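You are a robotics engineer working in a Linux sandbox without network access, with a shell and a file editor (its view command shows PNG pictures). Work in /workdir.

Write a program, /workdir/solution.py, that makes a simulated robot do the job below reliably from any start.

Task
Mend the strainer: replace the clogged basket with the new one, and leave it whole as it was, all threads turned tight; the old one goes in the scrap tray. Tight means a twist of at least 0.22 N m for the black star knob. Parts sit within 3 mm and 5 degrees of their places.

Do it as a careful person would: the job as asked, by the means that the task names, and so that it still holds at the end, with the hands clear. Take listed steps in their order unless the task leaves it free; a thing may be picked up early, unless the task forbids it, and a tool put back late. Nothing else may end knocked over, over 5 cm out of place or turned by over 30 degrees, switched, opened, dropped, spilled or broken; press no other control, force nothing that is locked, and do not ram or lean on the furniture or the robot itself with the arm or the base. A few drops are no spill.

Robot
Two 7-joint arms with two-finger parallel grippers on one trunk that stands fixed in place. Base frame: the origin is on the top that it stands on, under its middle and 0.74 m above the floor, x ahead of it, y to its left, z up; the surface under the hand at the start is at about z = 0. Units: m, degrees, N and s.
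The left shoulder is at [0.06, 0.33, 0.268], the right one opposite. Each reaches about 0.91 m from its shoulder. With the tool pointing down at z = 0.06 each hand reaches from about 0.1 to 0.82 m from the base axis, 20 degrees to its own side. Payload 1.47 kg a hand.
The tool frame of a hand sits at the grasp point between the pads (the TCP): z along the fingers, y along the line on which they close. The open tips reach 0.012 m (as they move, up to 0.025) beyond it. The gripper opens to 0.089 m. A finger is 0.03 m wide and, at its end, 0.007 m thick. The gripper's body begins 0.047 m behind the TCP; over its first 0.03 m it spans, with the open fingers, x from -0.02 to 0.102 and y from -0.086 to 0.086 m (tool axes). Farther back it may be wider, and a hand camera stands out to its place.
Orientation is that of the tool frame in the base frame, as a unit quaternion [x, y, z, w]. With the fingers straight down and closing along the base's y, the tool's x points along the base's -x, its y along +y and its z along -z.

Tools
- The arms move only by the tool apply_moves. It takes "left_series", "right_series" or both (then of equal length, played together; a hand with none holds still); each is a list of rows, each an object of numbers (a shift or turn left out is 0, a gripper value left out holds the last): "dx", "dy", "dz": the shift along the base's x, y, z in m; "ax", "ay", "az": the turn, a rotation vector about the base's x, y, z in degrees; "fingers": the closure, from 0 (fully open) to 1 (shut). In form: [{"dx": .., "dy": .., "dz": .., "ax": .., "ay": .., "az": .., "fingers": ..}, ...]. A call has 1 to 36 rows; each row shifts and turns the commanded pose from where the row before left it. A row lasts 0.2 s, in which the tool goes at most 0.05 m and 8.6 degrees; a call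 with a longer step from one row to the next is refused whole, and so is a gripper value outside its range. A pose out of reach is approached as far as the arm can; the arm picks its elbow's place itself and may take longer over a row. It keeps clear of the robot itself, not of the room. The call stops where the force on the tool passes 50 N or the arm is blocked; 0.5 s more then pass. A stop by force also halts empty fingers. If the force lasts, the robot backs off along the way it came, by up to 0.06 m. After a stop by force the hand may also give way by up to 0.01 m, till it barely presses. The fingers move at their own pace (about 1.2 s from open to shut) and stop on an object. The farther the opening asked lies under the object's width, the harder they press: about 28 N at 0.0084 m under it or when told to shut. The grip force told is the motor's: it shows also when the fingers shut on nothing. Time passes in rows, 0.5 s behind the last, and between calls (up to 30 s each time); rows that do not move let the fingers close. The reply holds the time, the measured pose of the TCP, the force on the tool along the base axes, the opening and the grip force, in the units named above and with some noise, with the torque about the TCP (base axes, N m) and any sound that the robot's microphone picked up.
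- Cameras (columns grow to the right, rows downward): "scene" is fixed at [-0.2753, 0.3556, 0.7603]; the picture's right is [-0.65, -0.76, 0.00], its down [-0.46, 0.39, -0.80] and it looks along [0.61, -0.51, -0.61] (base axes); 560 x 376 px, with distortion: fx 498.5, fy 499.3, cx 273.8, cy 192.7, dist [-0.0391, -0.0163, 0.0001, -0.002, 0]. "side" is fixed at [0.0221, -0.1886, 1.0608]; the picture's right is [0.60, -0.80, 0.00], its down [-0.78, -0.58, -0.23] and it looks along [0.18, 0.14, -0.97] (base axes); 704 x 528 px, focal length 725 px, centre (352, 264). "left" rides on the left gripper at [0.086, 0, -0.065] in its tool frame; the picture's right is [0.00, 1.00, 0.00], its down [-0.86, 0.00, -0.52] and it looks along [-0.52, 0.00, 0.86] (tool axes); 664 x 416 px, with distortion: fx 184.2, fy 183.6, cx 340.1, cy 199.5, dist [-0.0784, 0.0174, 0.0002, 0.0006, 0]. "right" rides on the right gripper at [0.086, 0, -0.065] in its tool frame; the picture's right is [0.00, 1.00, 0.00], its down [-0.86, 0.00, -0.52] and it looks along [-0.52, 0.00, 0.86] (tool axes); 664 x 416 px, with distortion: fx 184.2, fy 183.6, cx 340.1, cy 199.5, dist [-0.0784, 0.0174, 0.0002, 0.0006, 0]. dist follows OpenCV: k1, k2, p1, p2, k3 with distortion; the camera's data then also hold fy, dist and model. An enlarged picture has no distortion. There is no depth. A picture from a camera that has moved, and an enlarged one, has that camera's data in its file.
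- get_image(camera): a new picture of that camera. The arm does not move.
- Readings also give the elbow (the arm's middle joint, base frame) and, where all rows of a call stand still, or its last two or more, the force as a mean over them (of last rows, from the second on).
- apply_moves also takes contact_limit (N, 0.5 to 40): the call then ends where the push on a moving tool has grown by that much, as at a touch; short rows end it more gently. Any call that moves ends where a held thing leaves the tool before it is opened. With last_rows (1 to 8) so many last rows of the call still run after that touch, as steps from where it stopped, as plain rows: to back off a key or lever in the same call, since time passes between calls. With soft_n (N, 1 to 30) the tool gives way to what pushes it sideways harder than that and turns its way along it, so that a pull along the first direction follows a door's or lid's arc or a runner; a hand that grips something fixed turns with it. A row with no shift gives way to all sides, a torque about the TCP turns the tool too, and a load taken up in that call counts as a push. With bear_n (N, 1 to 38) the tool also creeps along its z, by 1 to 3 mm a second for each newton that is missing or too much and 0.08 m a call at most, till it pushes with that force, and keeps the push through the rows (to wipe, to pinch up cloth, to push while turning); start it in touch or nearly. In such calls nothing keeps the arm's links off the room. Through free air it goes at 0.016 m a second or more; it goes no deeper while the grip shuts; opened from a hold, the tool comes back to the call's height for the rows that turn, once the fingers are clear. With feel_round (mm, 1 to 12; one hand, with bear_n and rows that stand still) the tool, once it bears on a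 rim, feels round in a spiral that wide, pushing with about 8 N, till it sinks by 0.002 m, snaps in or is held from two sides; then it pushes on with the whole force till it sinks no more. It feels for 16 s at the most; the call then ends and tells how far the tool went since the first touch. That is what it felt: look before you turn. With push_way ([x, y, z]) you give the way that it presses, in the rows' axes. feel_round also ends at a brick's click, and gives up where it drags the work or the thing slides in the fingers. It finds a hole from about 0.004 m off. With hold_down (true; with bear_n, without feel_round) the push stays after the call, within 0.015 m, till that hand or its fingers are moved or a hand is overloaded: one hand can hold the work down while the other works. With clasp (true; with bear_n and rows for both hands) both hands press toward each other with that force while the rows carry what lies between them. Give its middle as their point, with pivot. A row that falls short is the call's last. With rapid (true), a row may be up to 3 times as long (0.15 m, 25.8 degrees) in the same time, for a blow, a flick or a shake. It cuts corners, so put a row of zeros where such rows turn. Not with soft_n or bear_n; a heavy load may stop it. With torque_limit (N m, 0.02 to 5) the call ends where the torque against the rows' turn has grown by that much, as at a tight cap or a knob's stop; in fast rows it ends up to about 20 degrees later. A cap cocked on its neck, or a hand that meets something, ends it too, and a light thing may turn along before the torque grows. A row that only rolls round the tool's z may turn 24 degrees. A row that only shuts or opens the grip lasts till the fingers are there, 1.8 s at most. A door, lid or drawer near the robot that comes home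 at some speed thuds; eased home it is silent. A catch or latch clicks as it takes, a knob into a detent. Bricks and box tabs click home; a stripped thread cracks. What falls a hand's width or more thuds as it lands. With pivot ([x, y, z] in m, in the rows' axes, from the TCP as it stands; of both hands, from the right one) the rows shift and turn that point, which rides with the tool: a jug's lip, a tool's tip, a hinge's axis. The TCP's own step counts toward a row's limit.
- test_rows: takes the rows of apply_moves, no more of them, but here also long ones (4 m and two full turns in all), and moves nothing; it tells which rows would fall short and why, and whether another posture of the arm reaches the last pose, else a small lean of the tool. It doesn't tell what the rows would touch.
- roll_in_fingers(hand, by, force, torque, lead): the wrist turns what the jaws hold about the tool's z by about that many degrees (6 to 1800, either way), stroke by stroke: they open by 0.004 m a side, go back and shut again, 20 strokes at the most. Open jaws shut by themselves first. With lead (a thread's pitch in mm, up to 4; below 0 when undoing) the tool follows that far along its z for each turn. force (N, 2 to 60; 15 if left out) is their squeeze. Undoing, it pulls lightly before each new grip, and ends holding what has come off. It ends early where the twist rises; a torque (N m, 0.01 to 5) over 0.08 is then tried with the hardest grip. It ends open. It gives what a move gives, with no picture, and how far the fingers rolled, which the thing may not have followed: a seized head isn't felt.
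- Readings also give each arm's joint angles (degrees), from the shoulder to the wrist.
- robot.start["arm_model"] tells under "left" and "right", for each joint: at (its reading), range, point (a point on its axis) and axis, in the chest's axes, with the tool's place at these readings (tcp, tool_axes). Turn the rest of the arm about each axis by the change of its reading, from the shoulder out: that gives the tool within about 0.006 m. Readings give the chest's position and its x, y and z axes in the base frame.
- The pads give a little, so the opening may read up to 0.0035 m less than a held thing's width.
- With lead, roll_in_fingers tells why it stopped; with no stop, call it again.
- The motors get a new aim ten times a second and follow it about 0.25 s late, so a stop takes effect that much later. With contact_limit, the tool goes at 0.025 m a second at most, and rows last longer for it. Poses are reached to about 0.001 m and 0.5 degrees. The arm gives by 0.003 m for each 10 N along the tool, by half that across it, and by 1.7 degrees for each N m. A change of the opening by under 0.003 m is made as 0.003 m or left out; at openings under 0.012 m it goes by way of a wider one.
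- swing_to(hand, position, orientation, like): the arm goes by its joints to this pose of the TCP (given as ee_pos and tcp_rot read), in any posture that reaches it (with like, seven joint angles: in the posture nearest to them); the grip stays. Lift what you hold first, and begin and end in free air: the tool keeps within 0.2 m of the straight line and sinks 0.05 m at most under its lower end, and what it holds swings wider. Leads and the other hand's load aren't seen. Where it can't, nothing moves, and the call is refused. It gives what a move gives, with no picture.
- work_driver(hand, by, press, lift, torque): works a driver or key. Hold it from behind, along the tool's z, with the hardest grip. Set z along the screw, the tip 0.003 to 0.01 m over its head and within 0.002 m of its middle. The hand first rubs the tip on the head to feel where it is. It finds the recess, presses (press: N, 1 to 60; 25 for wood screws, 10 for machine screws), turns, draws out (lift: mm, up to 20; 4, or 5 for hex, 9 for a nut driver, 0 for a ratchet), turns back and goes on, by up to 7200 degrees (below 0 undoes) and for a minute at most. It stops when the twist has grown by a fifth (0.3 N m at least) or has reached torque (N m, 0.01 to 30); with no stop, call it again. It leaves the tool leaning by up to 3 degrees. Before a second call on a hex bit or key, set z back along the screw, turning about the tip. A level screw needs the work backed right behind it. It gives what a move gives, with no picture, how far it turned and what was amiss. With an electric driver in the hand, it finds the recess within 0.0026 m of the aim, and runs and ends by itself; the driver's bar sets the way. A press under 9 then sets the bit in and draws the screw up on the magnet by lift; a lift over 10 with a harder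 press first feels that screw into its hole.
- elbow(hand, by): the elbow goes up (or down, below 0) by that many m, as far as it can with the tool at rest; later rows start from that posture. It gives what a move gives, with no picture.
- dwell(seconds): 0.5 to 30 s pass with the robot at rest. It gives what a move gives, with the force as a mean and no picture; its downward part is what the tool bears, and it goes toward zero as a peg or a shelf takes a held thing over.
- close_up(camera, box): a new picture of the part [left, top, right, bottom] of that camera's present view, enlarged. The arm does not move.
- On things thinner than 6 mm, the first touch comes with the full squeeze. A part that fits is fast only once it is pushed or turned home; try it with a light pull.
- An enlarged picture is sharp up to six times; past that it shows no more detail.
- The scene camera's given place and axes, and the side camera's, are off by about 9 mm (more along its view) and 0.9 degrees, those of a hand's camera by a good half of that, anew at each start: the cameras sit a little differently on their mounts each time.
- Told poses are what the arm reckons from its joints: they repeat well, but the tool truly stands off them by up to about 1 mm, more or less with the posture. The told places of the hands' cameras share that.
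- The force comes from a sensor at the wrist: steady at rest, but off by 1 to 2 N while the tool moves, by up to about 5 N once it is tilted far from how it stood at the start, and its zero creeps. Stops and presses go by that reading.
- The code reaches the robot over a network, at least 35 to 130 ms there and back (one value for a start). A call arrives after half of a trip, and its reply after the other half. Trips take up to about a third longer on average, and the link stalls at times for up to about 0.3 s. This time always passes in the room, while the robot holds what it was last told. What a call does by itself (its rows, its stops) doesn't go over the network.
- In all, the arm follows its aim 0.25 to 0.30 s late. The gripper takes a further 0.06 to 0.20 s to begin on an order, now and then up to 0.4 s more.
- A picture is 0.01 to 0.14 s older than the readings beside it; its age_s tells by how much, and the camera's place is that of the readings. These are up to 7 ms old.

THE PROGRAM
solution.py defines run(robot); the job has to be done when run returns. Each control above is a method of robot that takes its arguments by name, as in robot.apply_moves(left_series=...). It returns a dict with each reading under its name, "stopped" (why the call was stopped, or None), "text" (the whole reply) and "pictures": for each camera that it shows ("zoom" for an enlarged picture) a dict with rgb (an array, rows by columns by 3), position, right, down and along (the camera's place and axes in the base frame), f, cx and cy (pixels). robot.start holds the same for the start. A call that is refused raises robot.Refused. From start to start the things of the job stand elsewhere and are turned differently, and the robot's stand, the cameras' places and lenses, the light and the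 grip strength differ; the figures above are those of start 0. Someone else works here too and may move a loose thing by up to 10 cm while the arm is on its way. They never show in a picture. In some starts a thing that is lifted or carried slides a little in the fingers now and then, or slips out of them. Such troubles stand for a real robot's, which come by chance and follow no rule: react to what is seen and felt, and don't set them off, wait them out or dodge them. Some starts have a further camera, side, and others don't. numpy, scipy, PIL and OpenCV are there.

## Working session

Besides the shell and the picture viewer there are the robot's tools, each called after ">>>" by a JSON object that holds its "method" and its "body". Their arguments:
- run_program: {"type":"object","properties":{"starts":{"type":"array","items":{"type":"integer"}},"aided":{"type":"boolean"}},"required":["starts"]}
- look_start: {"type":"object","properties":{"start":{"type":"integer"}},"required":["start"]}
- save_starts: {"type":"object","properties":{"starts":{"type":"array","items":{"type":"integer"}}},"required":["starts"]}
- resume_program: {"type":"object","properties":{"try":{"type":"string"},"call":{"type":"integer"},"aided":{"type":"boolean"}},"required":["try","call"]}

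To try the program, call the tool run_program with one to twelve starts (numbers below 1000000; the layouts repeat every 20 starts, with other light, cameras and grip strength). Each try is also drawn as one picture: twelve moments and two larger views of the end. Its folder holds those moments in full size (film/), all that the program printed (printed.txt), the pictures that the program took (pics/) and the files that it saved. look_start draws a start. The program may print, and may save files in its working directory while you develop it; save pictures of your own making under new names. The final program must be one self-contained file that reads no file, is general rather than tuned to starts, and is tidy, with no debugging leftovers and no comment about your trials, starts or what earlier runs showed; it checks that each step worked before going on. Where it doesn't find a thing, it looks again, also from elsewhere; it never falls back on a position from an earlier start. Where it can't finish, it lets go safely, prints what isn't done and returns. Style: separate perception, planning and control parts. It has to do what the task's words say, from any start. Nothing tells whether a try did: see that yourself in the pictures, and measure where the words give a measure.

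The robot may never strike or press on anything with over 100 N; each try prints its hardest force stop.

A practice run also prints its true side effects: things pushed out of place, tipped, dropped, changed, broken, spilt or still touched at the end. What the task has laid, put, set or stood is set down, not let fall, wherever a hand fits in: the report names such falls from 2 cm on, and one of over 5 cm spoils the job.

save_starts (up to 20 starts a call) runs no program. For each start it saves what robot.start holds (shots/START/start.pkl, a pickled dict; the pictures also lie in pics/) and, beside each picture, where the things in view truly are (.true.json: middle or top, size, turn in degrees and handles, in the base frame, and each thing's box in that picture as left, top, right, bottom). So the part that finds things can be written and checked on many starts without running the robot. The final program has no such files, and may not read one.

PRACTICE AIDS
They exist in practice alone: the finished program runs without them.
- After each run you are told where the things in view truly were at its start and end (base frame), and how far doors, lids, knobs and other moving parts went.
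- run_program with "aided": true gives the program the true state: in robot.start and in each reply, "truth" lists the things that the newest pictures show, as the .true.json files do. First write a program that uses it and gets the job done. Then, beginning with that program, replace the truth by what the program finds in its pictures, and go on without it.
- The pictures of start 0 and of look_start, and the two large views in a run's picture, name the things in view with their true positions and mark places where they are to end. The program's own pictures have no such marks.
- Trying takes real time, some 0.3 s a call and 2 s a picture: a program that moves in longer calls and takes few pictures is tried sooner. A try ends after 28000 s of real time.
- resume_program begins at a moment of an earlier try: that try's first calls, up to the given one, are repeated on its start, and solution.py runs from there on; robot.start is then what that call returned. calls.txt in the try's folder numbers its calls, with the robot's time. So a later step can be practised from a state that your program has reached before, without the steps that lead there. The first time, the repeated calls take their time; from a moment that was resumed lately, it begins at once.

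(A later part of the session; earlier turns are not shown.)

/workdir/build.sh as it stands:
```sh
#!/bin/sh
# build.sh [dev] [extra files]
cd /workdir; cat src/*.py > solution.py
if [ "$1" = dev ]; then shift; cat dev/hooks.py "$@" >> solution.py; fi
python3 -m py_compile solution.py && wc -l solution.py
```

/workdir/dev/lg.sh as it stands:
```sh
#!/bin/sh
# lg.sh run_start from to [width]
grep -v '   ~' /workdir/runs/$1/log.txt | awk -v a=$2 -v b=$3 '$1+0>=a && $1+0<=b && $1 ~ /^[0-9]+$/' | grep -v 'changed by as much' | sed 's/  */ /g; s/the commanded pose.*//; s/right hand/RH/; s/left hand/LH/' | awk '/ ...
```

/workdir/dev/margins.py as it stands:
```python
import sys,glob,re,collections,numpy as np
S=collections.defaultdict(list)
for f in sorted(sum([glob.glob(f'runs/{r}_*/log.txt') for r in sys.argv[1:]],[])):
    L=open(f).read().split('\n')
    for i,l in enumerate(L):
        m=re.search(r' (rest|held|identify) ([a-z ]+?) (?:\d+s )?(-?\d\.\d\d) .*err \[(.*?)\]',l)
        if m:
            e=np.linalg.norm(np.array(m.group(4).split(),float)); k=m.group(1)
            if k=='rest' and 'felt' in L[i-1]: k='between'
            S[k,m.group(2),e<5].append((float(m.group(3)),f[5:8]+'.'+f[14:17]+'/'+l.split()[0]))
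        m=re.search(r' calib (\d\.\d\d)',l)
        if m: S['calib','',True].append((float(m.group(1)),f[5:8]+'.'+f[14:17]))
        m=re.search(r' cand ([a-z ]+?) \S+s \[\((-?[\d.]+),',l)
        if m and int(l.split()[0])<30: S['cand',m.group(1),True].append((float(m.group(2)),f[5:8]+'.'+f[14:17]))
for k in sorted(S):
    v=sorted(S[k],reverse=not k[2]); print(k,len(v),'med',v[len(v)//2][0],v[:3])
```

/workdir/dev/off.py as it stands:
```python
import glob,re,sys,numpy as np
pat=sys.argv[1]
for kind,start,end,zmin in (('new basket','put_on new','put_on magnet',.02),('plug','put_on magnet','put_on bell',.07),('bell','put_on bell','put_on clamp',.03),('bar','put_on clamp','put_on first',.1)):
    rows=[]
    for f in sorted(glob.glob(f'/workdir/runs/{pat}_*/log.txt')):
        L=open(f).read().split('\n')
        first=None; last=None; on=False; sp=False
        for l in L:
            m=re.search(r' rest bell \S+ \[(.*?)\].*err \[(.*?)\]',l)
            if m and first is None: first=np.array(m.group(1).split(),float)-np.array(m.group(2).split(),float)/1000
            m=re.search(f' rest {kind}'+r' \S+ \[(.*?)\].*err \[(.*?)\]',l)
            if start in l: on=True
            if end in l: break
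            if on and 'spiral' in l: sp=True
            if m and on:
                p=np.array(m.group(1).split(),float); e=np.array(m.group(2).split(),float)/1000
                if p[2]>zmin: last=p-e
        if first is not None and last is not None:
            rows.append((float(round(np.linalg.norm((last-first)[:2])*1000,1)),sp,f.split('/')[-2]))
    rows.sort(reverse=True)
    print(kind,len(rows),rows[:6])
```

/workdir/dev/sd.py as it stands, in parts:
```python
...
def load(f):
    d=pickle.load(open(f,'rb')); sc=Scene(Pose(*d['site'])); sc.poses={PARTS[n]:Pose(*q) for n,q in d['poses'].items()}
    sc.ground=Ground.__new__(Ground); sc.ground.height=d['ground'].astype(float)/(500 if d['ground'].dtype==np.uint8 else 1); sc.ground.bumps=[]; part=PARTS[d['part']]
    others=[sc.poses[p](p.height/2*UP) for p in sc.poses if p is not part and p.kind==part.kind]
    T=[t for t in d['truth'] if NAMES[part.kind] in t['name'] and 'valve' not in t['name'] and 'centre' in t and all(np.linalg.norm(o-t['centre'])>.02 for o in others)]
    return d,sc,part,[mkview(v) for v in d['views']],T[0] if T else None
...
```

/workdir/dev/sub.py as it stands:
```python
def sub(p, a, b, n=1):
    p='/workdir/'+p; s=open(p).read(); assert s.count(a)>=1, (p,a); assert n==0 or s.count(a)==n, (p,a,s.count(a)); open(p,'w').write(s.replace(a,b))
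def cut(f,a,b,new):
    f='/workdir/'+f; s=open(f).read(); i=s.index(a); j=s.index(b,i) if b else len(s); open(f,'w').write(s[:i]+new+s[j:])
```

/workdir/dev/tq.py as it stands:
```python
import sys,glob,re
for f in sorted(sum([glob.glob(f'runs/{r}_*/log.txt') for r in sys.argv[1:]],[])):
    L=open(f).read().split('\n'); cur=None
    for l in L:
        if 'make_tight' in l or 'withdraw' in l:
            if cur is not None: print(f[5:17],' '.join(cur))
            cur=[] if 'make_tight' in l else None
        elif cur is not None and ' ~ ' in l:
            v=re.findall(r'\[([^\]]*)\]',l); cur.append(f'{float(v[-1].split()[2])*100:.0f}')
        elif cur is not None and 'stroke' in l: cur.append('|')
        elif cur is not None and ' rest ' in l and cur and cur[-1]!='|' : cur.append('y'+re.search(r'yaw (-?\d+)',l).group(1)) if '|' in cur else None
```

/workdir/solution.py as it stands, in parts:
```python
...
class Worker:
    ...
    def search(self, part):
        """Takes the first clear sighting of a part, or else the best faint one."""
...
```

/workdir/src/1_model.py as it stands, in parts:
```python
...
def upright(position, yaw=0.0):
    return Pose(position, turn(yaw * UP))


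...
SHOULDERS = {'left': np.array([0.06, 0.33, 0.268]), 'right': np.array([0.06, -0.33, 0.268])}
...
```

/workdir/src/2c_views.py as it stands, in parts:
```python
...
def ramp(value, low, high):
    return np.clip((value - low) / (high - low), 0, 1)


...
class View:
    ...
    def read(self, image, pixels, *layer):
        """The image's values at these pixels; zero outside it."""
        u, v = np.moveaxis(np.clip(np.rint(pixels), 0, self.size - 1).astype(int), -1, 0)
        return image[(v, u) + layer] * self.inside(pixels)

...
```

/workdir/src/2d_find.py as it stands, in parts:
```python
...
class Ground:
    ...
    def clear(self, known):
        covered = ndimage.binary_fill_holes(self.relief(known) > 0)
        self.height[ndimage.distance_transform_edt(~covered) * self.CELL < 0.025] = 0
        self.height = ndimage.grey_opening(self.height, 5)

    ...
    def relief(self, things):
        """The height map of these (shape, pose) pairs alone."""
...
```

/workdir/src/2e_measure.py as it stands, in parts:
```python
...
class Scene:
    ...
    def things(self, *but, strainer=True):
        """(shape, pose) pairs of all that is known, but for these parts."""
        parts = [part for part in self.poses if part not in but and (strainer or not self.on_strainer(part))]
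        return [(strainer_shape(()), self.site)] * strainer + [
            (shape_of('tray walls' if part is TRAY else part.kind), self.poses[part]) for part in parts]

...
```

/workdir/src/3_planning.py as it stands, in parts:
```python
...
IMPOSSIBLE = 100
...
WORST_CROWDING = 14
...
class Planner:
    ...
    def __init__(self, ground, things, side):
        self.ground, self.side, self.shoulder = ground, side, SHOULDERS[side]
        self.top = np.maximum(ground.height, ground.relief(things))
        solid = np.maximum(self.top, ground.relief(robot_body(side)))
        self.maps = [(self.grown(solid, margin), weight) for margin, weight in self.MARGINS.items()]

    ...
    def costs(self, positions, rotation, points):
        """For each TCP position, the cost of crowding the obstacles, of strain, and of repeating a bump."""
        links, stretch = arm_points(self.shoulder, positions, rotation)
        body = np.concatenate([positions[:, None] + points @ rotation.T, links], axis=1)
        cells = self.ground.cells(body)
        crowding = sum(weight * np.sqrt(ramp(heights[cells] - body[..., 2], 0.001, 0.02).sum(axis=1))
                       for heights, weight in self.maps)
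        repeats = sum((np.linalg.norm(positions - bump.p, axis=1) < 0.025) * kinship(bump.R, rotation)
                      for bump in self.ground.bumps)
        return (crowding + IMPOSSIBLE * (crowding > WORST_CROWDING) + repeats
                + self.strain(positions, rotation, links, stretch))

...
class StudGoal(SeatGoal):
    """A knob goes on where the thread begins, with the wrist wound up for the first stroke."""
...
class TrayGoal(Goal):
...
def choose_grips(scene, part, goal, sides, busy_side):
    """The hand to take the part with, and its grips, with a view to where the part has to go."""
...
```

```bash
cd /workdir; grep -H '!!\|REFUSED\|blocked\|thud\|spiral' runs/040*/log.txt | cut -c1-190; OMP_NUM_THREADS=1 python3 dev/margins.py 040 2>&1 | grep -v "between', 'knob\|cand" | cut -c1-130; python3 dev/off.py 040 | tail -4 | cut -c1-120; python3 dev/tq.py 040 | awk '{print $1,$(NF-3),$(NF-2),$(NF-1)}' | tr '\n' ';'
```

```text
runs/040_start665/log.txt: 303  500.7      spiral [0.3623 0.2053 0.0949]
runs/040_start668/log.txt: 461  710.9      !! Lost the first knob was not where it should be
runs/040_start668/log.txt: 560  892.2      spiral [ 0.31   -0.0344  0.1997]
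runs/040_start670/log.txt: 411  661.4      spiral [0.4369 0.0113 0.1986]
runs/040_start672/log.txt: 386  631.5    !! Lost the new basket was not where it should be
runs/040_start672/log.txt: 439  703.1    !! Lost the bell cover was not where it should be
runs/040_start674/log.txt: 216  368.2      !! Lost the bell cover was not where it should be
runs/040_start674/log.txt: 270  436.7        . apply_moves stopped in row 20 (left hand): the held thing left the tool; the commanded pose is now the measured one | heard: thud
runs/040_start674/log.txt: 270  436.7      !! Lost the magnet plug was not where it should be
runs/040_start675/log.txt: 429  638.9      !! Lost the first knob was not where it should be
runs/040_start675/log.txt: 453  669.2    REFUSED swing_to it found no way there; nothing moved
runs/040_start675/log.txt: 501  738.5    !! Lost the first knob was not where it should be
runs/040_start675/log.txt: 583  880.4      spiral [ 0.2595 -0.1135  0.1995]
runs/040_start678/log.txt:   5    7.2  REFUSED swing_to it found no way there; nothing moved
runs/040_start679/log.txt: 312  504.2    !! Lost the magnet plug was not where it should be
runs/040_start680/log.txt: 507  807.1    !! Lost the second knob was not where it should be
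runs/040_start680/log.txt: 557  886.9         . apply_moves stopped in row 29 (left hand): the arm was blocked (hand on something outside); the commanded pose is now the  | 
('between', 'bar', np.True_) 24 med 0.89 [(0.8, '040.665/185'), (0.81, '040.672/178'), (0.82, '040.676/185')]
('between', 'bell', np.True_) 25 med 0.61 [(0.48, '040.672/203'), (0.49, '040.672/468'), (0.53, '040.671/359')]
('between', 'new basket', np.True_) 14 med 0.64 [(0.53, '040.681/363'), (0.6, '040.680/346'), (0.61, '040.665/290')]
('between', 'old basket', np.True_) 17 med 0.76 [(0.46, '040.672/258'), (0.49, '040.672/308'), (0.56, '040.675/287')]
('between', 'plug', np.True_) 24 med 0.58 [(0.23, '040.672/230'), (0.41, '040.672/412'), (0.45, '040.680/290')]
('calib', '', True) 17 med 0.65 [(0.6, '040.668'), (0.61, '040.665'), (0.61, '040.680')]
('held', 'bar', np.True_) 24 med 0.83 [(0.71, '040.672/502'), (0.76, '040.665/375'), (0.77, '040.668/436')]
('held', 'bell', np.True_) 25 med 0.62 [(0.51, '040.672/474'), (0.55, '040.665/215'), (0.55, '040.665/348')]
('held', 'knob', np.True_) 54 med 0.57 [(0.43, '040.675/491'), (0.49, '040.671/181'), (0.49, '040.675/582')]
('held', 'new basket', np.True_) 15 med 0.58 [(0.53, '040.671/313'), (0.53, '040.681/369'), (0.54, '040.678/298')]
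('held', 'old basket', np.True_) 17 med 0.82 [(0.51, '040.672/264'), (0.76, '040.678/274'), (0.77, '040.670/273')]
('held', 'plug', np.True_) 23 med 0.44 [(0.33, '040.665/324'), (0.34, '040.672/236'), (0.38, '040.675/243')]
('identify', 'bell', np.True_) 1 med 0.61 [(0.61, '040.672/457')]
('identify', 'knob', np.True_) 4 med 0.57 [(0.41, '040.675/524'), (0.56, '040.675/447'), (0.57, '040.680/524')]
('identify', 'plug', np.True_) 2 med 0.95 [(0.95, '040.674/287'), (0.95, '040.679/330')]
('rest', 'bar', np.True_) 48 med 0.87 [(0.78, '040.670/392'), (0.81, '040.665/179'), (0.81, '040.681/193')]
('rest', 'bell', np.False_) 1 med 0.06 [(0.06, '040.672/439')]
('rest', 'bell', np.True_) 49 med 0.73 [(0.52, '040.672/220'), (0.57, '040.672/462'), (0.58, '040.665/224')]
('rest', 'knob', np.False_) 1 med 0.07 [(0.07, '040.680/507')]
('rest', 'knob', np.True_) 151 med 0.67 [(0.37, '040.675/529'), (0.5, '040.675/478'), (0.56, '040.681/644')]
('rest', 'new basket', np.True_) 28 med 0.66 [(0.38, '040.672/386'), (0.44, '040.668/367'), (0.5, '040.671/301')]
('rest', 'old basket', np.True_) 34 med 0.83 [(0.51, '040.675/281'), (0.51, '040.675/303'), (0.53, '040.674/314')]
('rest', 'plug', np.False_) 1 med 0.05 [(0.05, '040.679/312')]
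('rest', 'plug', np.True_) 47 med 0.81 [(0.56, '040.672/406'), (0.61, '040.672/247'), (0.7, '040.674/394')]
('rest', 'tray', np.True_) 12 med 0.78 [(0.63, '040.665/267'), (0.67, '040.672/313'), (0.72, '040.671/286')]
new basket 12 [(1.4, False, '040_start681'), (1.4, False, '040_start678'), (1.0, True, '040_start665'), (1.0, False, '04
plug 12 [(2.0, False, '040_start672'), (1.4, False, '040_start679'), (1.4, False, '040_start678'), (1.0, False, '040_sta
bell 12 [(1.4, False, '040_start681'), (1.4, False, '040_start672'), (1.4, False, '040_start665'), (1.0, False, '040_sta
bar 12 [(1.4, False, '040_start681'), (1.4, False, '040_start670'), (1.0, False, '040_start680'), (1.0, False, '040_star
040_start665 15 46 55;040_start665 34 50 50;040_start668 8 36 43;040_start668 34 46 53;040_start670 41 47 68;040_start670 47 45 44;040_start671 31 33 46;040_start671 32 33 60;040_start672 33 48 54;040_start672 32 35 48;040_start674 31 37 45;040_start674 19 43 58;040_start675 30 33 55;040_start675 42 37 59;040_start676 3 18 55;040_start676 39 54 60;040_start678 25 40 61;040_start678 30 25 51;040_start679 31 50 62;040_start679 5 38 65;040_start680 13 48 47;040_start680 24 44 53;040_start681 42 43 50;040_start681 28 51 56;
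```

```bash
cd /workdir && dev/lg.sh 040_start680 505 575 210 | grep -v "  ~"; echo; dev/lg.sh 040_start675 425 540 170 | grep -v "  ~\|cand\|grips"; echo; dev/lg.sh 040_start672 226 240 170; ls runs/040_start672/*.pkl runs/040_start675/*.pkl
```

```text
 506 807.1 at right [0.1897 0.1333 0.069 ] yaw 67 lean 0 cost 3.2 j 57 -34 45 e -2
 507 807.1 rest knob 0.07 [0.1645 0.1267 0.0001] yaw 59 tilt 0 err [-65.5 -92.3 0.1] ttilt 0
 507 807.1 !! Lost the second knob was not where it should be
 511 811.5 search second knob
 515 815.8 at right [0.1903 0.1339 0.2998] yaw 74 lean -0 cost 0.0 j 87 -6 75 e -0
 516 815.8 new [[0.23, 0.218], [-0.091, -0.328], [-0.281, 0.194]] truth [([0.23, 0.219, 0.011], 0), ([0.194, -0.038, 0.175], 0)]
 516 815.8 cand knob 4.1s [(0.48, [0.229, 0.218], 0), (0.32, [-0.198, -0.092], 0), (0.21, [-0.138, 0.064], 0)]
 518 823.3 at right [0.2305 0.1785 0.2999] yaw 3 lean 0 cost 1.6 j 58 -16 79 e -1
 523 829.9 at right [0.2307 0.1386 0.3006] yaw 142 lean -0 cost 2.1 j 92 -32 84 e -4
 524 829.9 identify knob 3s 0.57 [ 0.2301 0.2172 -0.0003] yaw 7 tilt 0 err [ 0.1 -1.8 -0.3] ttilt 0
 524 829.9 fetch second knob StudGoal
 524 829.9 grips right 0.1s [(11.2, -173, 0), (14.8, 67, 15), (15.2, -173, 15)]
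 528 838.0 at right [0.2294 0.2171 0.1114] yaw -173 lean 0 cost 11.2 j 72 -55 71 e -8
 529 838.0 rest knob 0.67 [ 0.2301 0.2176 -0.0003] yaw 7 tilt 0 err [ 0.1 -1.4 -0.3] ttilt 0
 529 838.0 grips left 0.1s [(11.0, 67, 45), (14.3, -113, -30), (14.7, -173, 0)]
 529 838.0 go_home
 532 842.5 at right [0.2296 0.217 0.42 ] yaw -173 lean 0 cost 0.0 j 73 -45 115 e -2
 535 851.2 calibrate
 539 860.3 at left [0.1491 0.006 0.3009] yaw 145 lean -0 cost 0.8 j 5 3 76 e -0
 545 867.0 at left [0.1488 0.0058 0.3005] yaw -74 lean -0 cost 0.4 j 28 15 79 e -1
 550 872.1 at left [0.1486 0.0062 0.3002] yaw 35 lean -0 cost 0.2 j 44 29 86 e -5
 552 872.1 calib 0.61 [0.1483 0.0081 0. ] yaw 136 tilt 0 [-1.7 -0.2 8.9] err [-0.7 1.1 0. ] ttilt 0
 556 880.2 at left [0.226 0.2101 0.1438] yaw 66 lean 45 cost 11.0 j 73 16 74 e -14
 557 886.9 . apply_moves stopped in row 29 (LH): the arm was blocked (hand on something outside); 
 557 886.9 felt True dz 0.4 [-1.1 -0.9 0.8]
 558 886.9 rest knob 0.62 [ 0.2296 0.2197 -0.0003] yaw 7 tilt 0 err [-0.4 0.7 -0.3] ttilt 0
 559 888.7 gap 0.0352
 559 888.7 set_down StudGoal
 559 888.7 at left [0.2276 0.2119 0.0283] yaw 68 lean 45 NONE j 103 30 54 e -12
 559 888.7 set_down TableGoal
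 559 888.7 go_home
 562 894.9 at left [0.2279 0.2118 0.4199] yaw 67 lean 45 cost 0.0 j 43 -9 104 e -11
 567 906.8 at left [ 0.2987 -0.1081 0.0683] yaw 165 lean 45 cost 2.1 j 17 14 90 e -0
 568 906.8 held knob 0.60 moved [-0.6 0.3 -0.8] lean 44.7 err [ 0. 1. -0.1] ttilt 1
 572 910.4 at left [ 0.2974 -0.1085 0.0678] yaw 165 lean 45 cost 2.1 j 17 14 89 e -0
 573 913.5 felt True dz 3.8 [ 1.7 -0.4 1. ]
 573 913.5 let_go second knob

 425 635.9 felt False dz -0.8 [ 0.1 0.7 -0.8]
 426 635.9 rest knob 0.58 [ 0.36 -0.1906 0.0001] yaw -55 tilt 0 err [ 1. -0.6 0.1] ttilt 0
 427 637.4 gap 0.0341
 427 637.4 set_down StudGoal
 429 638.9 . apply_moves stopped in row 5 (RH): the held thing left the tool; 
 429 638.9 !! Lost the first knob was not where it should be
 434 644.0 search first knob
 438 648.0 at right [ 0.358 -0.1887 0.2995] yaw 26 lean 0 cost 0.0 j 16 8 77 e -0
 439 648.0 new [[0.429, -0.158]] truth [([0.241, 0.13, 0.011], 0), ([0.425, -0.157, 0.011], 180)]
 441 654.2 at right [ 0.4289 -0.1585 0.3 ] yaw -15 lean 0 cost 0.6 j 26 7 75 e -0
 446 659.9 at right [ 0.3895 -0.1581 0.2994] yaw 95 lean -0 cost 1.1 j 14 5 75 e -0
 447 659.9 identify knob 3s 0.56 [ 0.4258 -0.1572 0.0219] yaw -148 tilt 180 err [ 0.8 -0.2 -0.1] ttilt 180
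 447 659.9 fetch first knob StudGoal
 447 659.9 go_home
 451 666.9 at right [ 0.3894 -0.1582 0.4204] yaw 95 lean -1 cost 0.0 j 13 3 95 e -0
 453 669.2 REFUSED swing_to it found no way there; nothing moved
 455 674.8 calibrate
 459 682.1 at left [ 0.2607 -0.0503 0.3001] yaw -173 lean -0 cost 0.2 j 14 2 74 e -0
 465 687.8 at left [ 0.2606 -0.0497 0.2994] yaw -62 lean 0 cost 0.0 j 22 4 74 e -0
 471 693.5 at left [ 0.2602 -0.0502 0.2993] yaw 48 lean 0 cost 0.2 j 31 6 75 e -0
 473 693.5 calib 0.66 [ 0.26 -0.049 0. ] yaw 90 tilt 0 [-4.7 2.3 1.7] err [-0. 1. 0.] ttilt 0
 477 704.2 at left [ 0.4238 -0.158 0.0799] yaw -147 lean -30 cost 12.3 j 27 -52 68 e -1
 478 704.2 rest knob 0.50 [ 0.4254 -0.1558 0.0219] yaw -148 tilt 180 err [ 0.4 1.2 -0.1] ttilt 180
 482 707.5 at left [ 0.4227 -0.1576 0.0797] yaw -147 lean -30 cost 11.7 j 26 -52 68 e -1
 483 710.7 felt False dz -0.6 [-1.1 0.5 0. ]
 484 710.7 rest knob 0.32 [ 0.4255 -0.1556 0.0219] yaw -150 tilt 180 err [ 0.5 1.4 -0.1] ttilt 180
 485 712.8 gap 0.0341
 485 712.8 set_down StudGoal
 485 712.8 at left [ 0.4232 -0.1577 0.029 ] yaw -148 lean -30 NONE j 24 -55 65 e -1
 485 712.8 set_down TableGoal
 490 726.9 at left [0.247 0.2272 0.0753] yaw -105 lean 60 cost 7.4 j 76 -27 56 e -18
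 491 726.9 held knob 0.43 moved [-1.1 0.1 0. ] lean 150.1 err [ 0.2 1.3 -1.6] ttilt 90
 495 730.4 at left [0.2462 0.2264 0.0751] yaw -105 lean 60 cost 7.5 j 76 -27 55 e -18
 496 733.9 felt True dz 6.8 [-0.2 0.6 0.6]
 496 733.9 let_go first knob
 501 738.5 at left [0.2456 0.2276 0.0832] yaw -105 lean 60 cost 0.0 j 79 -25 57 e -18
 501 738.5 !! Lost the first knob was not where it should be
 505 742.4 search first knob
 505 742.4 go_home
 508 746.5 at left [0.2454 0.2275 0.4202] yaw -105 lean 60 cost 0.0 j 137 13 85 e -18
 513 755.8 at left [0.2844 0.1399 0.2993] yaw -31 lean -0 cost 2.3 j 17 11 81 e -1
 514 755.8 new [[0.235, 0.213], [0.385, 0.591]] truth [([0.241, 0.13, 0.011], 0), ([0.241, 0.208, 0.016], 90)]
 518 765.8 at left [0.3157 0.212 0.2991] yaw -104 lean -0 cost 2.2 j -5 -3 80 e -0
 523 772.2 at left [0.3148 0.2132 0.2994] yaw 36 lean -0 cost 2.1 j 20 14 82 e -1
 524 772.2 identify knob 6s 0.41 [0.2434 0.2195 0.017 ] yaw -14 tilt 90 err [-0.1 0.8 1. ] ttilt 90
 524 772.2 fetch first knob StudGoal
 528 786.5 at left [0.2393 0.2025 0.0832] yaw -103 lean -30 cost 1.4 j 23 -18 57 e -0
 529 786.5 rest knob 0.37 [0.2477 0.2172 0.0168] yaw -29 tilt 88 err [ 2.3 -0.8 1.2] ttilt 90
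 533 789.7 at left [0.2395 0.2027 0.0832] yaw -103 lean -30 cost 1.4 j 23 -18 57 e -0
 534 793.1 felt False dz -0.3 [-0.8 0.4 -0.4]
 535 793.1 rest knob 0.29 [0.2427 0.2196 0.0174] yaw -5 tilt 92 err [-0.3 0.8 1. ] ttilt 90
 536 794.6 gap 0.0325
 536 794.6 set_down StudGoal
 536 794.6 at left [0.2398 0.2007 0.029 ] yaw -103 lean -30 NONE j 25 -28 46 e -0
 536 794.6 set_down TableGoal
 540 802.4 at left [0.1698 0.0983 0.1172] yaw -135 lean 59 cost 6.2 j -54 45 63 e -1

 228 402.2 at right [0.5003 0.011 0.1911] yaw 45 lean 0 cost 0.0 j 111 37 71 e -4
 229 405.9 felt False dz 1.0 [0.4 0.6 0.5]
 230 405.9 rest plug 0.23 [0.5027 0.0131 0.088 ] yaw 3 tilt 0 err [ 2.7 3.1 -0.5] ttilt 0
 231 407.8 gap 0.0156
 231 407.8 set_down TableGoal
 235 415.7 at right [0.3191 0.1501 0.0697] yaw 90 lean -0 cost 1.5 j 127 39 53 e -4
 236 415.7 held plug 0.34 moved [ 0.4 -0.4 0.3] lean 0.0 err [-0.2 1.1 -0.2] ttilt 1
 240 419.5 at right [0.3199 0.1494 0.0708] yaw 90 lean -0 cost 1.5 j 127 39 53 e -3
runs/040_start672/m_230_rest.pkl
runs/040_start672/m_386_rest.pkl
runs/040_start672/m_398_seat.pkl
runs/040_start672/m_403_end.pkl
runs/040_start672/m_412_rest.pkl
runs/040_start672/m_439_rest.pkl
runs/040_start672/m_448_new.pkl
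runs/040_start672/m_457_id.pkl
runs/040_start675/m_439_new.pkl
runs/040_start675/m_447_id.pkl
runs/040_start675/m_484_rest.pkl
runs/040_start675/m_514_new.pkl
runs/040_start675/m_524_id.pkl
runs/040_start675/m_529_rest.pkl
runs/040_start675/m_535_rest.pkl
```

```bash
cd /workdir && cat > /tmp/g.py <<'E'
exec(open('/workdir/dev/sd.py').read())
def show(sc,part,goal,busy):
    for side in SHOULDERS:
        s,ch=choose_grips(sc,part,goal,[side],busy)
        print(' ',s,[(round(float(c),1),round(t.yaw),round(t.lean)) for c,t in ch[:6]])
d,sc,part,V,T=load('/workdir/runs/037_start659/m_23_rest.pkl')
show(sc,part,TrayGoal(sc,part),'left')
d,sc,part,V,T=load('/workdir/runs/040_start680/m_524_id.pkl')
sc.poses[part]=upright([.2301,.2176,0],7); sc.ground.clear(sc.things())
show(sc,part,StudGoal(sc,part,'right',170),'right')
E
OMP_NUM_THREADS=1 python3 /tmp/g.py
python3 - <<'E'
exec(open('/workdir/dev/sub.py').read())
sub('src/3_planning.py','''        self.top = np.maximum(ground.height, ground.relief(things))
''','''        self.known = ground.relief(things)
        self.top = np.maximum(ground.height, self.known)
''')
sub('src/3_planning.py','''        """For each TCP position, the cost of crowding the obstacles, of strain, and of repeating a bump."""
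''','''        """For each TCP position, the cost of crowding the obstacles, of strain, and of repeating a bump.

        Reaching into a known thing weighs more than reaching into room that merely wasn't seen empty.
        """
''')
sub('src/3_planning.py','''        crowding = sum(weight * np.sqrt(ramp(heights[cells] - body[..., 2], 0.001, 0.02).sum(axis=1))
                       for heights, weight in self.maps)
''','''
        def intrusion(heights):
            return np.sqrt(ramp(heights[cells] - body[..., 2], 0.001, 0.02).sum(axis=1))

        crowding = sum(weight * intrusion(heights) for heights, weight in self.maps)
''')
sub('src/3_planning.py','''        return (crowding + IMPOSSIBLE * (crowding > WORST_CROWDING) + repeats
''','''        return (crowding + IMPOSSIBLE * (crowding > WORST_CROWDING) + 4 * intrusion(self.known) + repeats
''')
E
OMP_NUM_THREADS=1 python3 /tmp/g.py
```

```text
  left [(4.5, -13, -15), (4.9, 9, 0), (4.9, -13, -30), (6.8, 9, 15), (8.8, 9, -15), (8.9, -13, 0)]
  right [(5.6, -13, -15), (6.0, 9, 0), (6.1, -13, -30), (6.3, 167, 30), (6.7, 9, 15), (8.0, 167, 15)]
  left [(13.0, 67, 45), (16.1, -113, -30), (16.3, -173, 0), (16.5, 67, 30), (18.1, -113, -15), (18.2, 7, 60)]
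  right [(12.9, -173, 0), (16.7, 67, 15), (17.2, -173, 15), (17.8, 67, 30), (18.7, -173, -15), (19.0, 127, 15)]
  left [(4.5, -13, -15), (4.9, 9, 0), (4.9, -13, -30), (6.8, 9, 15), (8.9, -13, 0), (9.5, -171, 45)]
  right [(5.6, -13, -15), (6.0, 9, 0), (6.1, -13, -30), (6.3, 167, 30), (6.7, 9, 15), (8.0, 167, 15)]
  left [(13.0, 67, 45), (16.1, -113, -30), (16.3, -173, 0), (16.5, 67, 30), (18.1, -113, -15), (18.2, 7, 60)]
  right [(12.9, -173, 0), (16.7, 67, 15), (17.2, -173, 15), (17.8, 67, 30), (18.7, -173, -15), (19.0, 127, 15)]
```

```bash
cd /workdir && cp keep/src_039/3_planning.py src/3_planning.py && diff -r keep/src_039 src && ./build.sh && python3 - <<'E'
import ast,re,collections
s=open('/workdir/solution.py').read(); t=ast.parse(s)
names=[]
for n in ast.walk(t):
    if isinstance(n,(ast.FunctionDef,ast.ClassDef)): names.append(n.name)
for n in t.body:
    if isinstance(n,ast.Assign):
        for x in ast.walk(n.targets[0]):
            if isinstance(x,ast.Name): names.append(x.id)
    if isinstance(n,(ast.Import,ast.ImportFrom)): names+= [a.asname or a.name for a in n.names]
print('unused',[n for n in set(names) if len(re.findall(r'\b'+n+r'\b',s))<2])
print('long',[i for i,l in enumerate(s.split('\n')) if len(l)>120])
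print([l for l in s.split('\n') if re.search(r'open\(|print\(|truth|pickle|debug|trial|\bruns?\b.*\d|start \d',l)])
E
cat src/2a_shapes.py; sed -n '1,55p;102,225p' src/2d_find.py
```

```text
2208 solution.py
unused ['run', '__call__', '__matmul__']
long []
['    trials = [(turned, [likeness(shape, turned, view, shifts, count=120) for view in coarse])', '    site, scores = max(trials, key=lambda trial: np.max(trial[1], axis=1).sum())', '        trials = []', '            trials.append((scores.max(), pose.shifted(shifts[scores.argmax()])))', '        score, pose = fitted(shape, best_fit(trials)[1], [view], frame, doubts, others)', "        print('The strainer is mended, and the clogged basket is in the scrap tray.')", '        print(f\'Stopped: {trouble}. Not done: {"; ".join(words for words, _ in steps_left)}.\')']


# ----------------------------------------------------------------------------------------------
# Perception: what the things look like
# ----------------------------------------------------------------------------------------------

ANY, HOLE, BLACK, SHEEN, GREY, BRIGHT, SMOOTH, MESH, BROWN, RED, YELLOW, BLUE = range(12)
SAMPLE_STEP = 0.008
CIRCLE = np.array([toward(angle) for angle in range(0, 360, 10)])


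def subdivide(corners):
    """Points along a polyline, with the number of the stretch that each but the last begins."""
    points, stretches = [], []
    for i, (a, b) in enumerate(zip(corners[:-1], corners[1:])):
        count = int(np.ceil(np.linalg.norm(b - a) / SAMPLE_STEP))
        points += [a + (b - a) * k / count for k in range(count)]
        stretches += [i] * count
    return np.array(points + [corners[-1]]), np.array(stretches)


def unit(vectors):
    return vectors / np.maximum(np.linalg.norm(vectors, axis=-1, keepdims=True), 1e-12)


class Solid:
    """A convex body: an outline swept along a profile of (radius, z, colour from there on).

    It holds samples of its faces and of the edges between them, and its bounding planes.
    """

    def __init__(self, profile, at, outline=CIRCLE):
        levels, stretches = subdivide(np.array([row[:2] for row in profile]))
        grid = at(levels[:, :1, None] * outline + levels[:, 1:, None] * UP)
        beside = np.roll(grid, -1, axis=1)
        spans = np.cross(beside[1:] - grid[:-1], grid[1:] - beside[:-1]) / 2
        normals = unit(spans)
        middles = (grid[1:] + grid[:-1] + beside[1:] + beside[:-1]) / 4
        colours = np.array([profile[i][2] for i in stretches])[:, None] + np.zeros(len(outline), int)
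        self.faces = np.dstack([middles, normals, colours, np.linalg.norm(spans, axis=-1)]).reshape(-1, 8)
        rings = np.dstack([(grid + beside)[1:-1] / 2, (beside - grid)[1:-1], normals[:-1], normals[1:],
                           (colours[:-1] != colours[1:]) & (np.minimum(colours[:-1], colours[1:]) <= HOLE)])
        ribs = np.dstack([(grid[1:] + grid[:-1]) / 2, grid[1:] - grid[:-1], normals,
                          np.roll(normals, 1, axis=1), 0 * colours])
        self.edges = np.vstack([rings.reshape(-1, 13), ribs.reshape(-1, 13)])
        bend = np.sum(self.edges[:, 6:9] * self.edges[:, 9:12], axis=1)
        self.edges[bend < np.cos(np.radians(40)), 12] = 1
        self.edges = self.edges[(bend < 0.9999) | (self.edges[:, 12] > 0)]
        planes = np.dstack([normals, np.sum(normals * middles, axis=-1)]).reshape(-1, 4)
        self.planes = planes[np.unique(planes.round(5), axis=0, return_index=True)[1]]

    def hides(self, points, eye):
        """Whether the body stands between each point and the eye."""
        normals, offsets = self.planes[:, :3], self.planes[:, 3] - 2e-4
        outside = points @ normals.T - offsets
        change = normals @ eye - offsets - outside
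        crossing = -outside / np.where(np.abs(change) < 1e-12, 1e-12, change)
        enters = np.where(change < 0, crossing, 0).max(axis=1)
        leaves = np.where(change >= 0, crossing, 1).min(axis=1)
        return enters < leaves


def drum(radius, low, high, colour, at=Pose()):
    return Solid([(0, low, colour), (radius, low, colour), (radius, high, colour), (0, high)], at)


def block(length, width, low, high, colour, at=Pose()):
    corners = np.array([(1, -1, 0), (1, 1, 0), (-1, 1, 0), (-1, -1, 0), (1, -1, 0)]) * [length / 2, width / 2, 0]
    half = min(length, width) / 2
    profile = [(0, low, colour), (half, low, colour), (half, high, colour), (0, high)]
    return Solid(profile, at, subdivide(corners)[0][:-1] / half)


def ball_round(points):
    middle = (points.min(axis=0) + points.max(axis=0)) / 2
    return middle, np.linalg.norm(points - middle, axis=1).max()


class Shape:
    """A thing made of solids."""

    def __init__(self, *solids):
        self.solids = solids
        self.edges = np.vstack([solid.edges for solid in solids])
        self.faces = np.vstack([solid.faces for solid in solids])
        self.middle, self.reach = ball_round(self.edges[:, :3])
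        self.centres, self.radii = map(np.array, zip(*[ball_round(solid.edges[:, :3]) for solid in solids]))

    def hides(self, points, eye):
        offsets = self.centres - eye
        near = np.sum(offsets ** 2, axis=1) - (unit(points - eye) @ offsets.T) ** 2 < (self.radii + 0.001) ** 2
        hidden = np.zeros(len(points), bool)
        for i in np.flatnonzero(near.any(axis=0)):
            hidden[near[:, i]] |= self.solids[i].hides(points[near[:, i]], eye)
        return hidden

    def contains(self, points):
        return np.any([np.all(points @ solid.planes[:, :3].T < solid.planes[:, 3] - 0.001, axis=1)
                       for solid in self.solids], axis=0)

    def facing_edges(self, eye):
        sight = eye - self.edges[:, :3]
        one = np.sum(sight * self.edges[:, 6:9], axis=1) > 0
        other = np.sum(sight * self.edges[:, 9:12], axis=1) > 0
        return self.edges[(one != other) | (one & (self.edges[:, 12] > 0))]

    def apparent_length(self, eye):
        """The length of all the edges that the eye sees, as it sees them."""
        edges = self.facing_edges(eye)
        edges = edges[~self.hides(edges[:, :3], eye)]
        return np.linalg.norm(np.cross(edges[:, 3:6], unit(eye - edges[:, :3])), axis=1).sum()

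    def visible_edges(self, eye, count):
        """About so many points, evenly spread on the edges that the eye sees, with directions."""
        edges = self.facing_edges(eye)
        chosen, within = spread(np.linalg.norm(edges[:, 3:6], axis=1) ** 0.5, 2 * count)
        points = edges[chosen, :3] + within[:, None] * edges[chosen, 3:6]
        seen = np.flatnonzero(~self.hides(points, eye))
        seen = seen[spread(np.ones(len(seen)), min(count, len(seen)))[0]]
        return points[seen], unit(edges[chosen[seen], 3:6])

    def visible_faces(self, eye, count):
        """About so many points on the coloured faces that the eye sees, their colours, and their share of its sight."""
        facing = np.sum(unit(eye - self.faces[:, :3]) * self.faces[:, 3:6], axis=1)
        areas = self.faces[:, 7] * facing * (facing > 0.3)
        coloured = areas * (self.faces[:, 6] > HOLE)
        faces = self.faces[spread(coloured, 2 * count)[0]]
        faces = faces[~self.hides(faces[:, :3], eye)]
        return faces[:, :3], faces[:, 6].astype(int), coloured.sum() / (areas.sum() + 1e-9)


def spread(sizes, count):
    """Even steps through a row of pieces: the piece each falls in, and where (-0.5 to 0.5)."""
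    ends = np.cumsum(sizes)
    if len(ends) == 0 or ends[-1] == 0:
        return np.zeros(0, int), np.zeros(0)
    marks = (np.arange(count) + 0.5) * ends[-1] / count
    pieces = np.searchsorted(ends, marks)
    return pieces, 0.5 - (ends[pieces] - marks) / sizes[pieces]


# ----------------------------------------------------------------------------------------------
# Perception: the table, and finding things on it
# ----------------------------------------------------------------------------------------------

LEAST_PATCH, FULL_PATCH = 0.0008, 0.004


def lattice(*axes):
    return np.stack(np.meshgrid(*axes, indexing='ij'), axis=-1).reshape(-1, len(axes)).astype(float)


def steps(reach, step):
    count = round(reach / step)
    return np.arange(-count, count + 1) * step


def ring_round(site):
    return np.array([site.p + radius * toward(a) for radius in (0.13, 0.17, 0.21) for a in range(0, 360, 6)])


def warmth(colours):
    return np.log((colours[..., 0] + 1e-3) / (colours[..., 2] + 1e-3))


def table_colour(views, site):
    """The colour that the table round the strainer has in these views of one camera.

    The leaflet's card may be nearly as grey, but is warmer.
    """
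    ring = ring_round(site)
    samples = np.vstack([view.read(view.rgb, view.project(ring[view.shows(ring)])[:, None], np.arange(3))
                         for view in views])
    if not len(samples):
        return None
    warmths = warmth(samples)
    typical = max(warmths, key=lambda value: np.sum(np.abs(warmths - value) < 0.025) * (1 - 4 * value))
    alike = samples[np.abs(warmths - typical) < 0.03]
    return np.median(alike[:, 1]) * alike.sum(axis=0) / alike[:, 1].sum()


def table_pixels(view, seeds):
    """The pixels of bare table: smooth grey that hangs together with that at the seeds."""
    brightness = view.shades.mean(axis=2)
    smooth = view.slopes[..., 0] < np.maximum(3.2 * view.grain, 0.014) ** 2
    plain = (view.shades.max(axis=2) < 1.16 * view.shades.min(axis=2)) & (cv2.blur(warmth(view.shades), (5, 5)) < 0.04)
    alike = (smooth & plain & (brightness > 0.45) & (brightness < 1.4)).astype(np.uint8)
    _, regions = cv2.connectedComponents(cv2.morphologyEx(alike, cv2.MORPH_OPEN, np.ones((4, 4))), connectivity=4)
    hits = np.bincount(view.read(regions, view.project(seeds[view.shows(seeds)])), minlength=1)
    table = [region for region in np.flatnonzero(hits >= 4)
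             if region and 0.7 < np.median(brightness[regions == region]) < 1.2]
    return cv2.morphologyEx(np.isin(regions, table).astype(np.uint8), cv2.MORPH_CLOSE, np.ones((7, 7))) > 0


        return relief


def resting(shape, rotation):
    """The pose in which the shape, so turned, lies on the table with its middle over the origin."""
    position = -rotation @ shape.middle
    position[2] = -(shape.edges[:, :3] @ rotation[2]).min()
    return Pose(position, rotation)


@cache
def rests(kind, tilts=(0,)):
    """The ways in which a thing rests on the table with its axis at one of these tilts."""
    shape = shape_of(kind)
    period = {'knob': 60, 'bar': 180, 'tray': 180, 'strainer': 180}.get(kind, 10)
    return [resting(shape, turn(yaw * UP) @ turn([0, tilt, 0]) @ turn(30 * UP * (kind == 'knob' and 0 < tilt < 180)))
            for tilt in tilts for yaw in (range(0, 360, 15) if tilt % 180 else range(0, period, 10))]


def search_resolution(shape):
    return float(np.clip(shape.reach / 18, 0.0012, 0.004))


def best_fit(fits):
    return max(fits, key=lambda fit: fit[0])


def best_first(fits):
    return sorted(fits, key=lambda fit: -fit[0])


def best_of(shape, pose, views, shifts, others, count=80):
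    """The best mean likeness in the views among these shifts, and the pose that has it."""
    scores = np.mean([likeness(shape, pose, view, shifts, others, count) for view in views], axis=0)
    return scores.max(), pose.shifted(shifts[scores.argmax()])


def best_shift(shape, pose, views, reach, others=()):
    step = 1.6 * search_resolution(shape)
    return best_of(shape, pose, views, lattice(steps(reach, step), steps(reach, step), [0]), others)


def promising(kind, marks, view):
    """Whether the picture has the thing's telling colour at each of these points."""
    colour = MARKS[kind][0]
    marked = view.colours[..., colour] > 0.4
    if colour in (GREY, MESH):
        marked &= view.slopes[..., 0] > (3 * view.grain) ** 2
    distance = ndimage.distance_transform_edt(~ndimage.binary_opening(marked, np.ones((2, 2))))
    depth = view.camera.inverse()(marks)[:, 2]
    return view.read(distance, view.project(marks)) * depth / view.focal[0] < MARKS[kind][2]


def distinct(shape, found, count):
    """The best few of these (likeness, pose) pairs that differ from one another."""
    kept = []
    for _, pose in best_first(found)[:200]:
        if len(kept) < count and all(level_distance(pose(shape.middle), other(shape.middle)) > 0.02
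                                     or pose.axis @ other.axis < 0.9 for other in kept):
            kept.append(pose)
    return kept


def candidates(kind, views, centre, reach, others=()):
    """Where the pictures may show the thing standing on the table: (likeness, pose), the best first."""
    shape = shape_of(kind)
    cells = centre * (1 - UP) + lattice(steps(reach, 0.03), steps(reach, 0.03), [0])
    cells = cells[np.linalg.norm(cells[:, :2] - centre[:2], axis=1) < reach + 0.02]
    marks = cells + MARKS[kind][1] * UP
    shown = np.array([view.shows(marks, others) for view in views])
    views = [view.coarse(view.camera.p * (1 - UP) + marks[0] * UP, search_resolution(shape)) for view in views]
    votes = shown & np.array([promising(kind, marks, view) for view in views])
    votes &= 2 * votes.sum(axis=0) >= shown.sum(axis=0)
    nearness = np.array([1 / np.linalg.norm(marks - view.camera.p, axis=1) for view in views]) * votes
    found = [best_shift(shape, pose.shifted(cells[i]), [views[k]], 0.016, others)
             for i in range(len(cells)) for k in np.argsort(-nearness[:, i])[:2] if votes[k, i]
             for pose in rests(kind)]
    ranked = []
    for pose in distinct(shape, found, 10):
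        scores = [best_shift(shape, pose, [view], 0.008, others)[0] for view in views
                  if view.shows(pose(shape.middle)[None], others)[0]]
        ranked.append((sum(scores) / (len(scores) + 0.2), pose))
    return best_first(ranked)


def newcomers(view, ground, known, centre, reach):
    """The spots where the picture shows many sharp edges though the table was bare, the likeliest first."""
    offsets, eye = steps(reach, ground.CELL), view.camera.p
    spots = centre * (1 - UP) + lattice(offsets, offsets, [0])
    bare = (ground.bare_from(spots, eye) & view.shows(spots, known)).reshape(len(offsets), -1)
    pixel = view.camera.inverse()(spots)[:, 2] / view.focal[0] * np.linalg.norm(eye - spots, axis=1) / eye[2]
    clear = ndimage.distance_transform_edt(bare).ravel() * ground.CELL > 0.004 + 3 * pixel
    slopes = view.read(ndimage.maximum_filter(view.slopes[..., 0], 3), view.project(spots))
    sharp = clear * ramp(np.sqrt(slopes), 0.035, 0.08) * ground.CELL ** 2
    labels, count = ndimage.label(ndimage.binary_dilation(sharp.reshape(bare.shape) > 0, iterations=3))
    patches = [sharp * (labels.ravel() == label) for label in range(1, count + 1)]
    found = [(patch.sum(), patch @ spots / patch.sum()) for patch in patches if patch.sum() > LEAST_PATCH]
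    return [spot for _, spot in best_first(
        (min(area, FULL_PATCH) / (1 + (level_distance(spot, centre) / 0.15) ** 2), spot) for area, spot in found)]


def calibrate(views, site, parts):
    """Sets the mount of the camera that took these views; gives the strainer's likeness and pose."""
    shape, lens = strainer_shape(parts), views[0].lens
    lens.mount = Pose()
    coarse = [view.coarse(site(shape.middle), 0.0015) for view in views]
    shifts = lattice(*[steps(0.021, 0.003)] * 3)
    trials = [(turned, [likeness(shape, turned, view, shifts, count=120) for view in coarse])
              for turned in (site @ upright([0, 0, 0], yaw) for yaw in steps(10, 2.5))]
    site, scores = max(trials, key=lambda trial: np.max(trial[1], axis=1).sum())
    seen = shifts[np.argmax(scores, axis=1)]
    causes = np.vstack([np.column_stack([np.eye(3)[:, :2], -view.camera.R]) for view in views])
    guess = np.linalg.lstsq(causes, seen.ravel(), rcond=0.05)[0]
    site, lens.mount = site.shifted([guess[0], guess[1], 0]), Pose(guess[2:])

    def moved(unknowns):
        return site @ upright([unknowns[6], unknowns[7], 0], unknowns[8])

    unknowns = fit_edges(shape, views, lambda values, view: (moved(values), nudged(view.camera, values[:6])),
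                         np.array([0.004] * 3 + [0.5] * 3 + [0.004, 0.004, 4]),
                         (0.005, 0.004, 0.003, 0.002, 0.0015, 0.001, 0.001), count=500)
    lens.mount = nudged(lens.mount, unknowns[:6])
    site = moved(unknowns)
    return np.mean([likeness(shape, site, view, NO_SHIFT, count=200) for view in views]), site
```

```bash
cd /workdir && sed -i 's/\btrials\b/guesses/g; s/lambda trial: np.max(trial\[1\]/lambda pair: np.max(pair[1]/' src/2d_find.py src/2e_measure.py && python3 - <<'E'
exec(open('/workdir/dev/sub.py').read())
sub('src/2d_find.py','''
              for turned in (site @''','''
               for turned in (site @''')
E
diff -r keep/src_039 src; ./build.sh && cp solution.py keep/final_041.py && rm -rf keep/src_041 && cp -r src keep/src_041; grep -c "hooks\|_log" solution.py
```

```text
diff -r keep/src_039/2d_find.py src/2d_find.py
209,211c209,211
<     trials = [(turned, [likeness(shape, turned, view, shifts, count=120) for view in coarse])
<               for turned in (site @ upright([0, 0, 0], yaw) for yaw in steps(10, 2.5))]
<     site, scores = max(trials, key=lambda trial: np.max(trial[1], axis=1).sum())
---
>     guesses = [(turned, [likeness(shape, turned, view, shifts, count=120) for view in coarse])
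>                for turned in (site @ upright([0, 0, 0], yaw) for yaw in steps(10, 2.5))]
>     site, scores = max(guesses, key=lambda pair: np.max(pair[1], axis=1).sum())
diff -r keep/src_039/2e_measure.py src/2e_measure.py
124c124
<         trials = []
---
>         guesses = []
128c128
<             trials.append((scores.max(), pose.shifted(shifts[scores.argmax()])))
---
>             guesses.append((scores.max(), pose.shifted(shifts[scores.argmax()])))
130c130
<         score, pose = fitted(shape, best_fit(trials)[1], [view], frame, doubts, others)
---
>         score, pose = fitted(shape, best_fit(guesses)[1], [view], frame, doubts, others)
2208 solution.py
0
```

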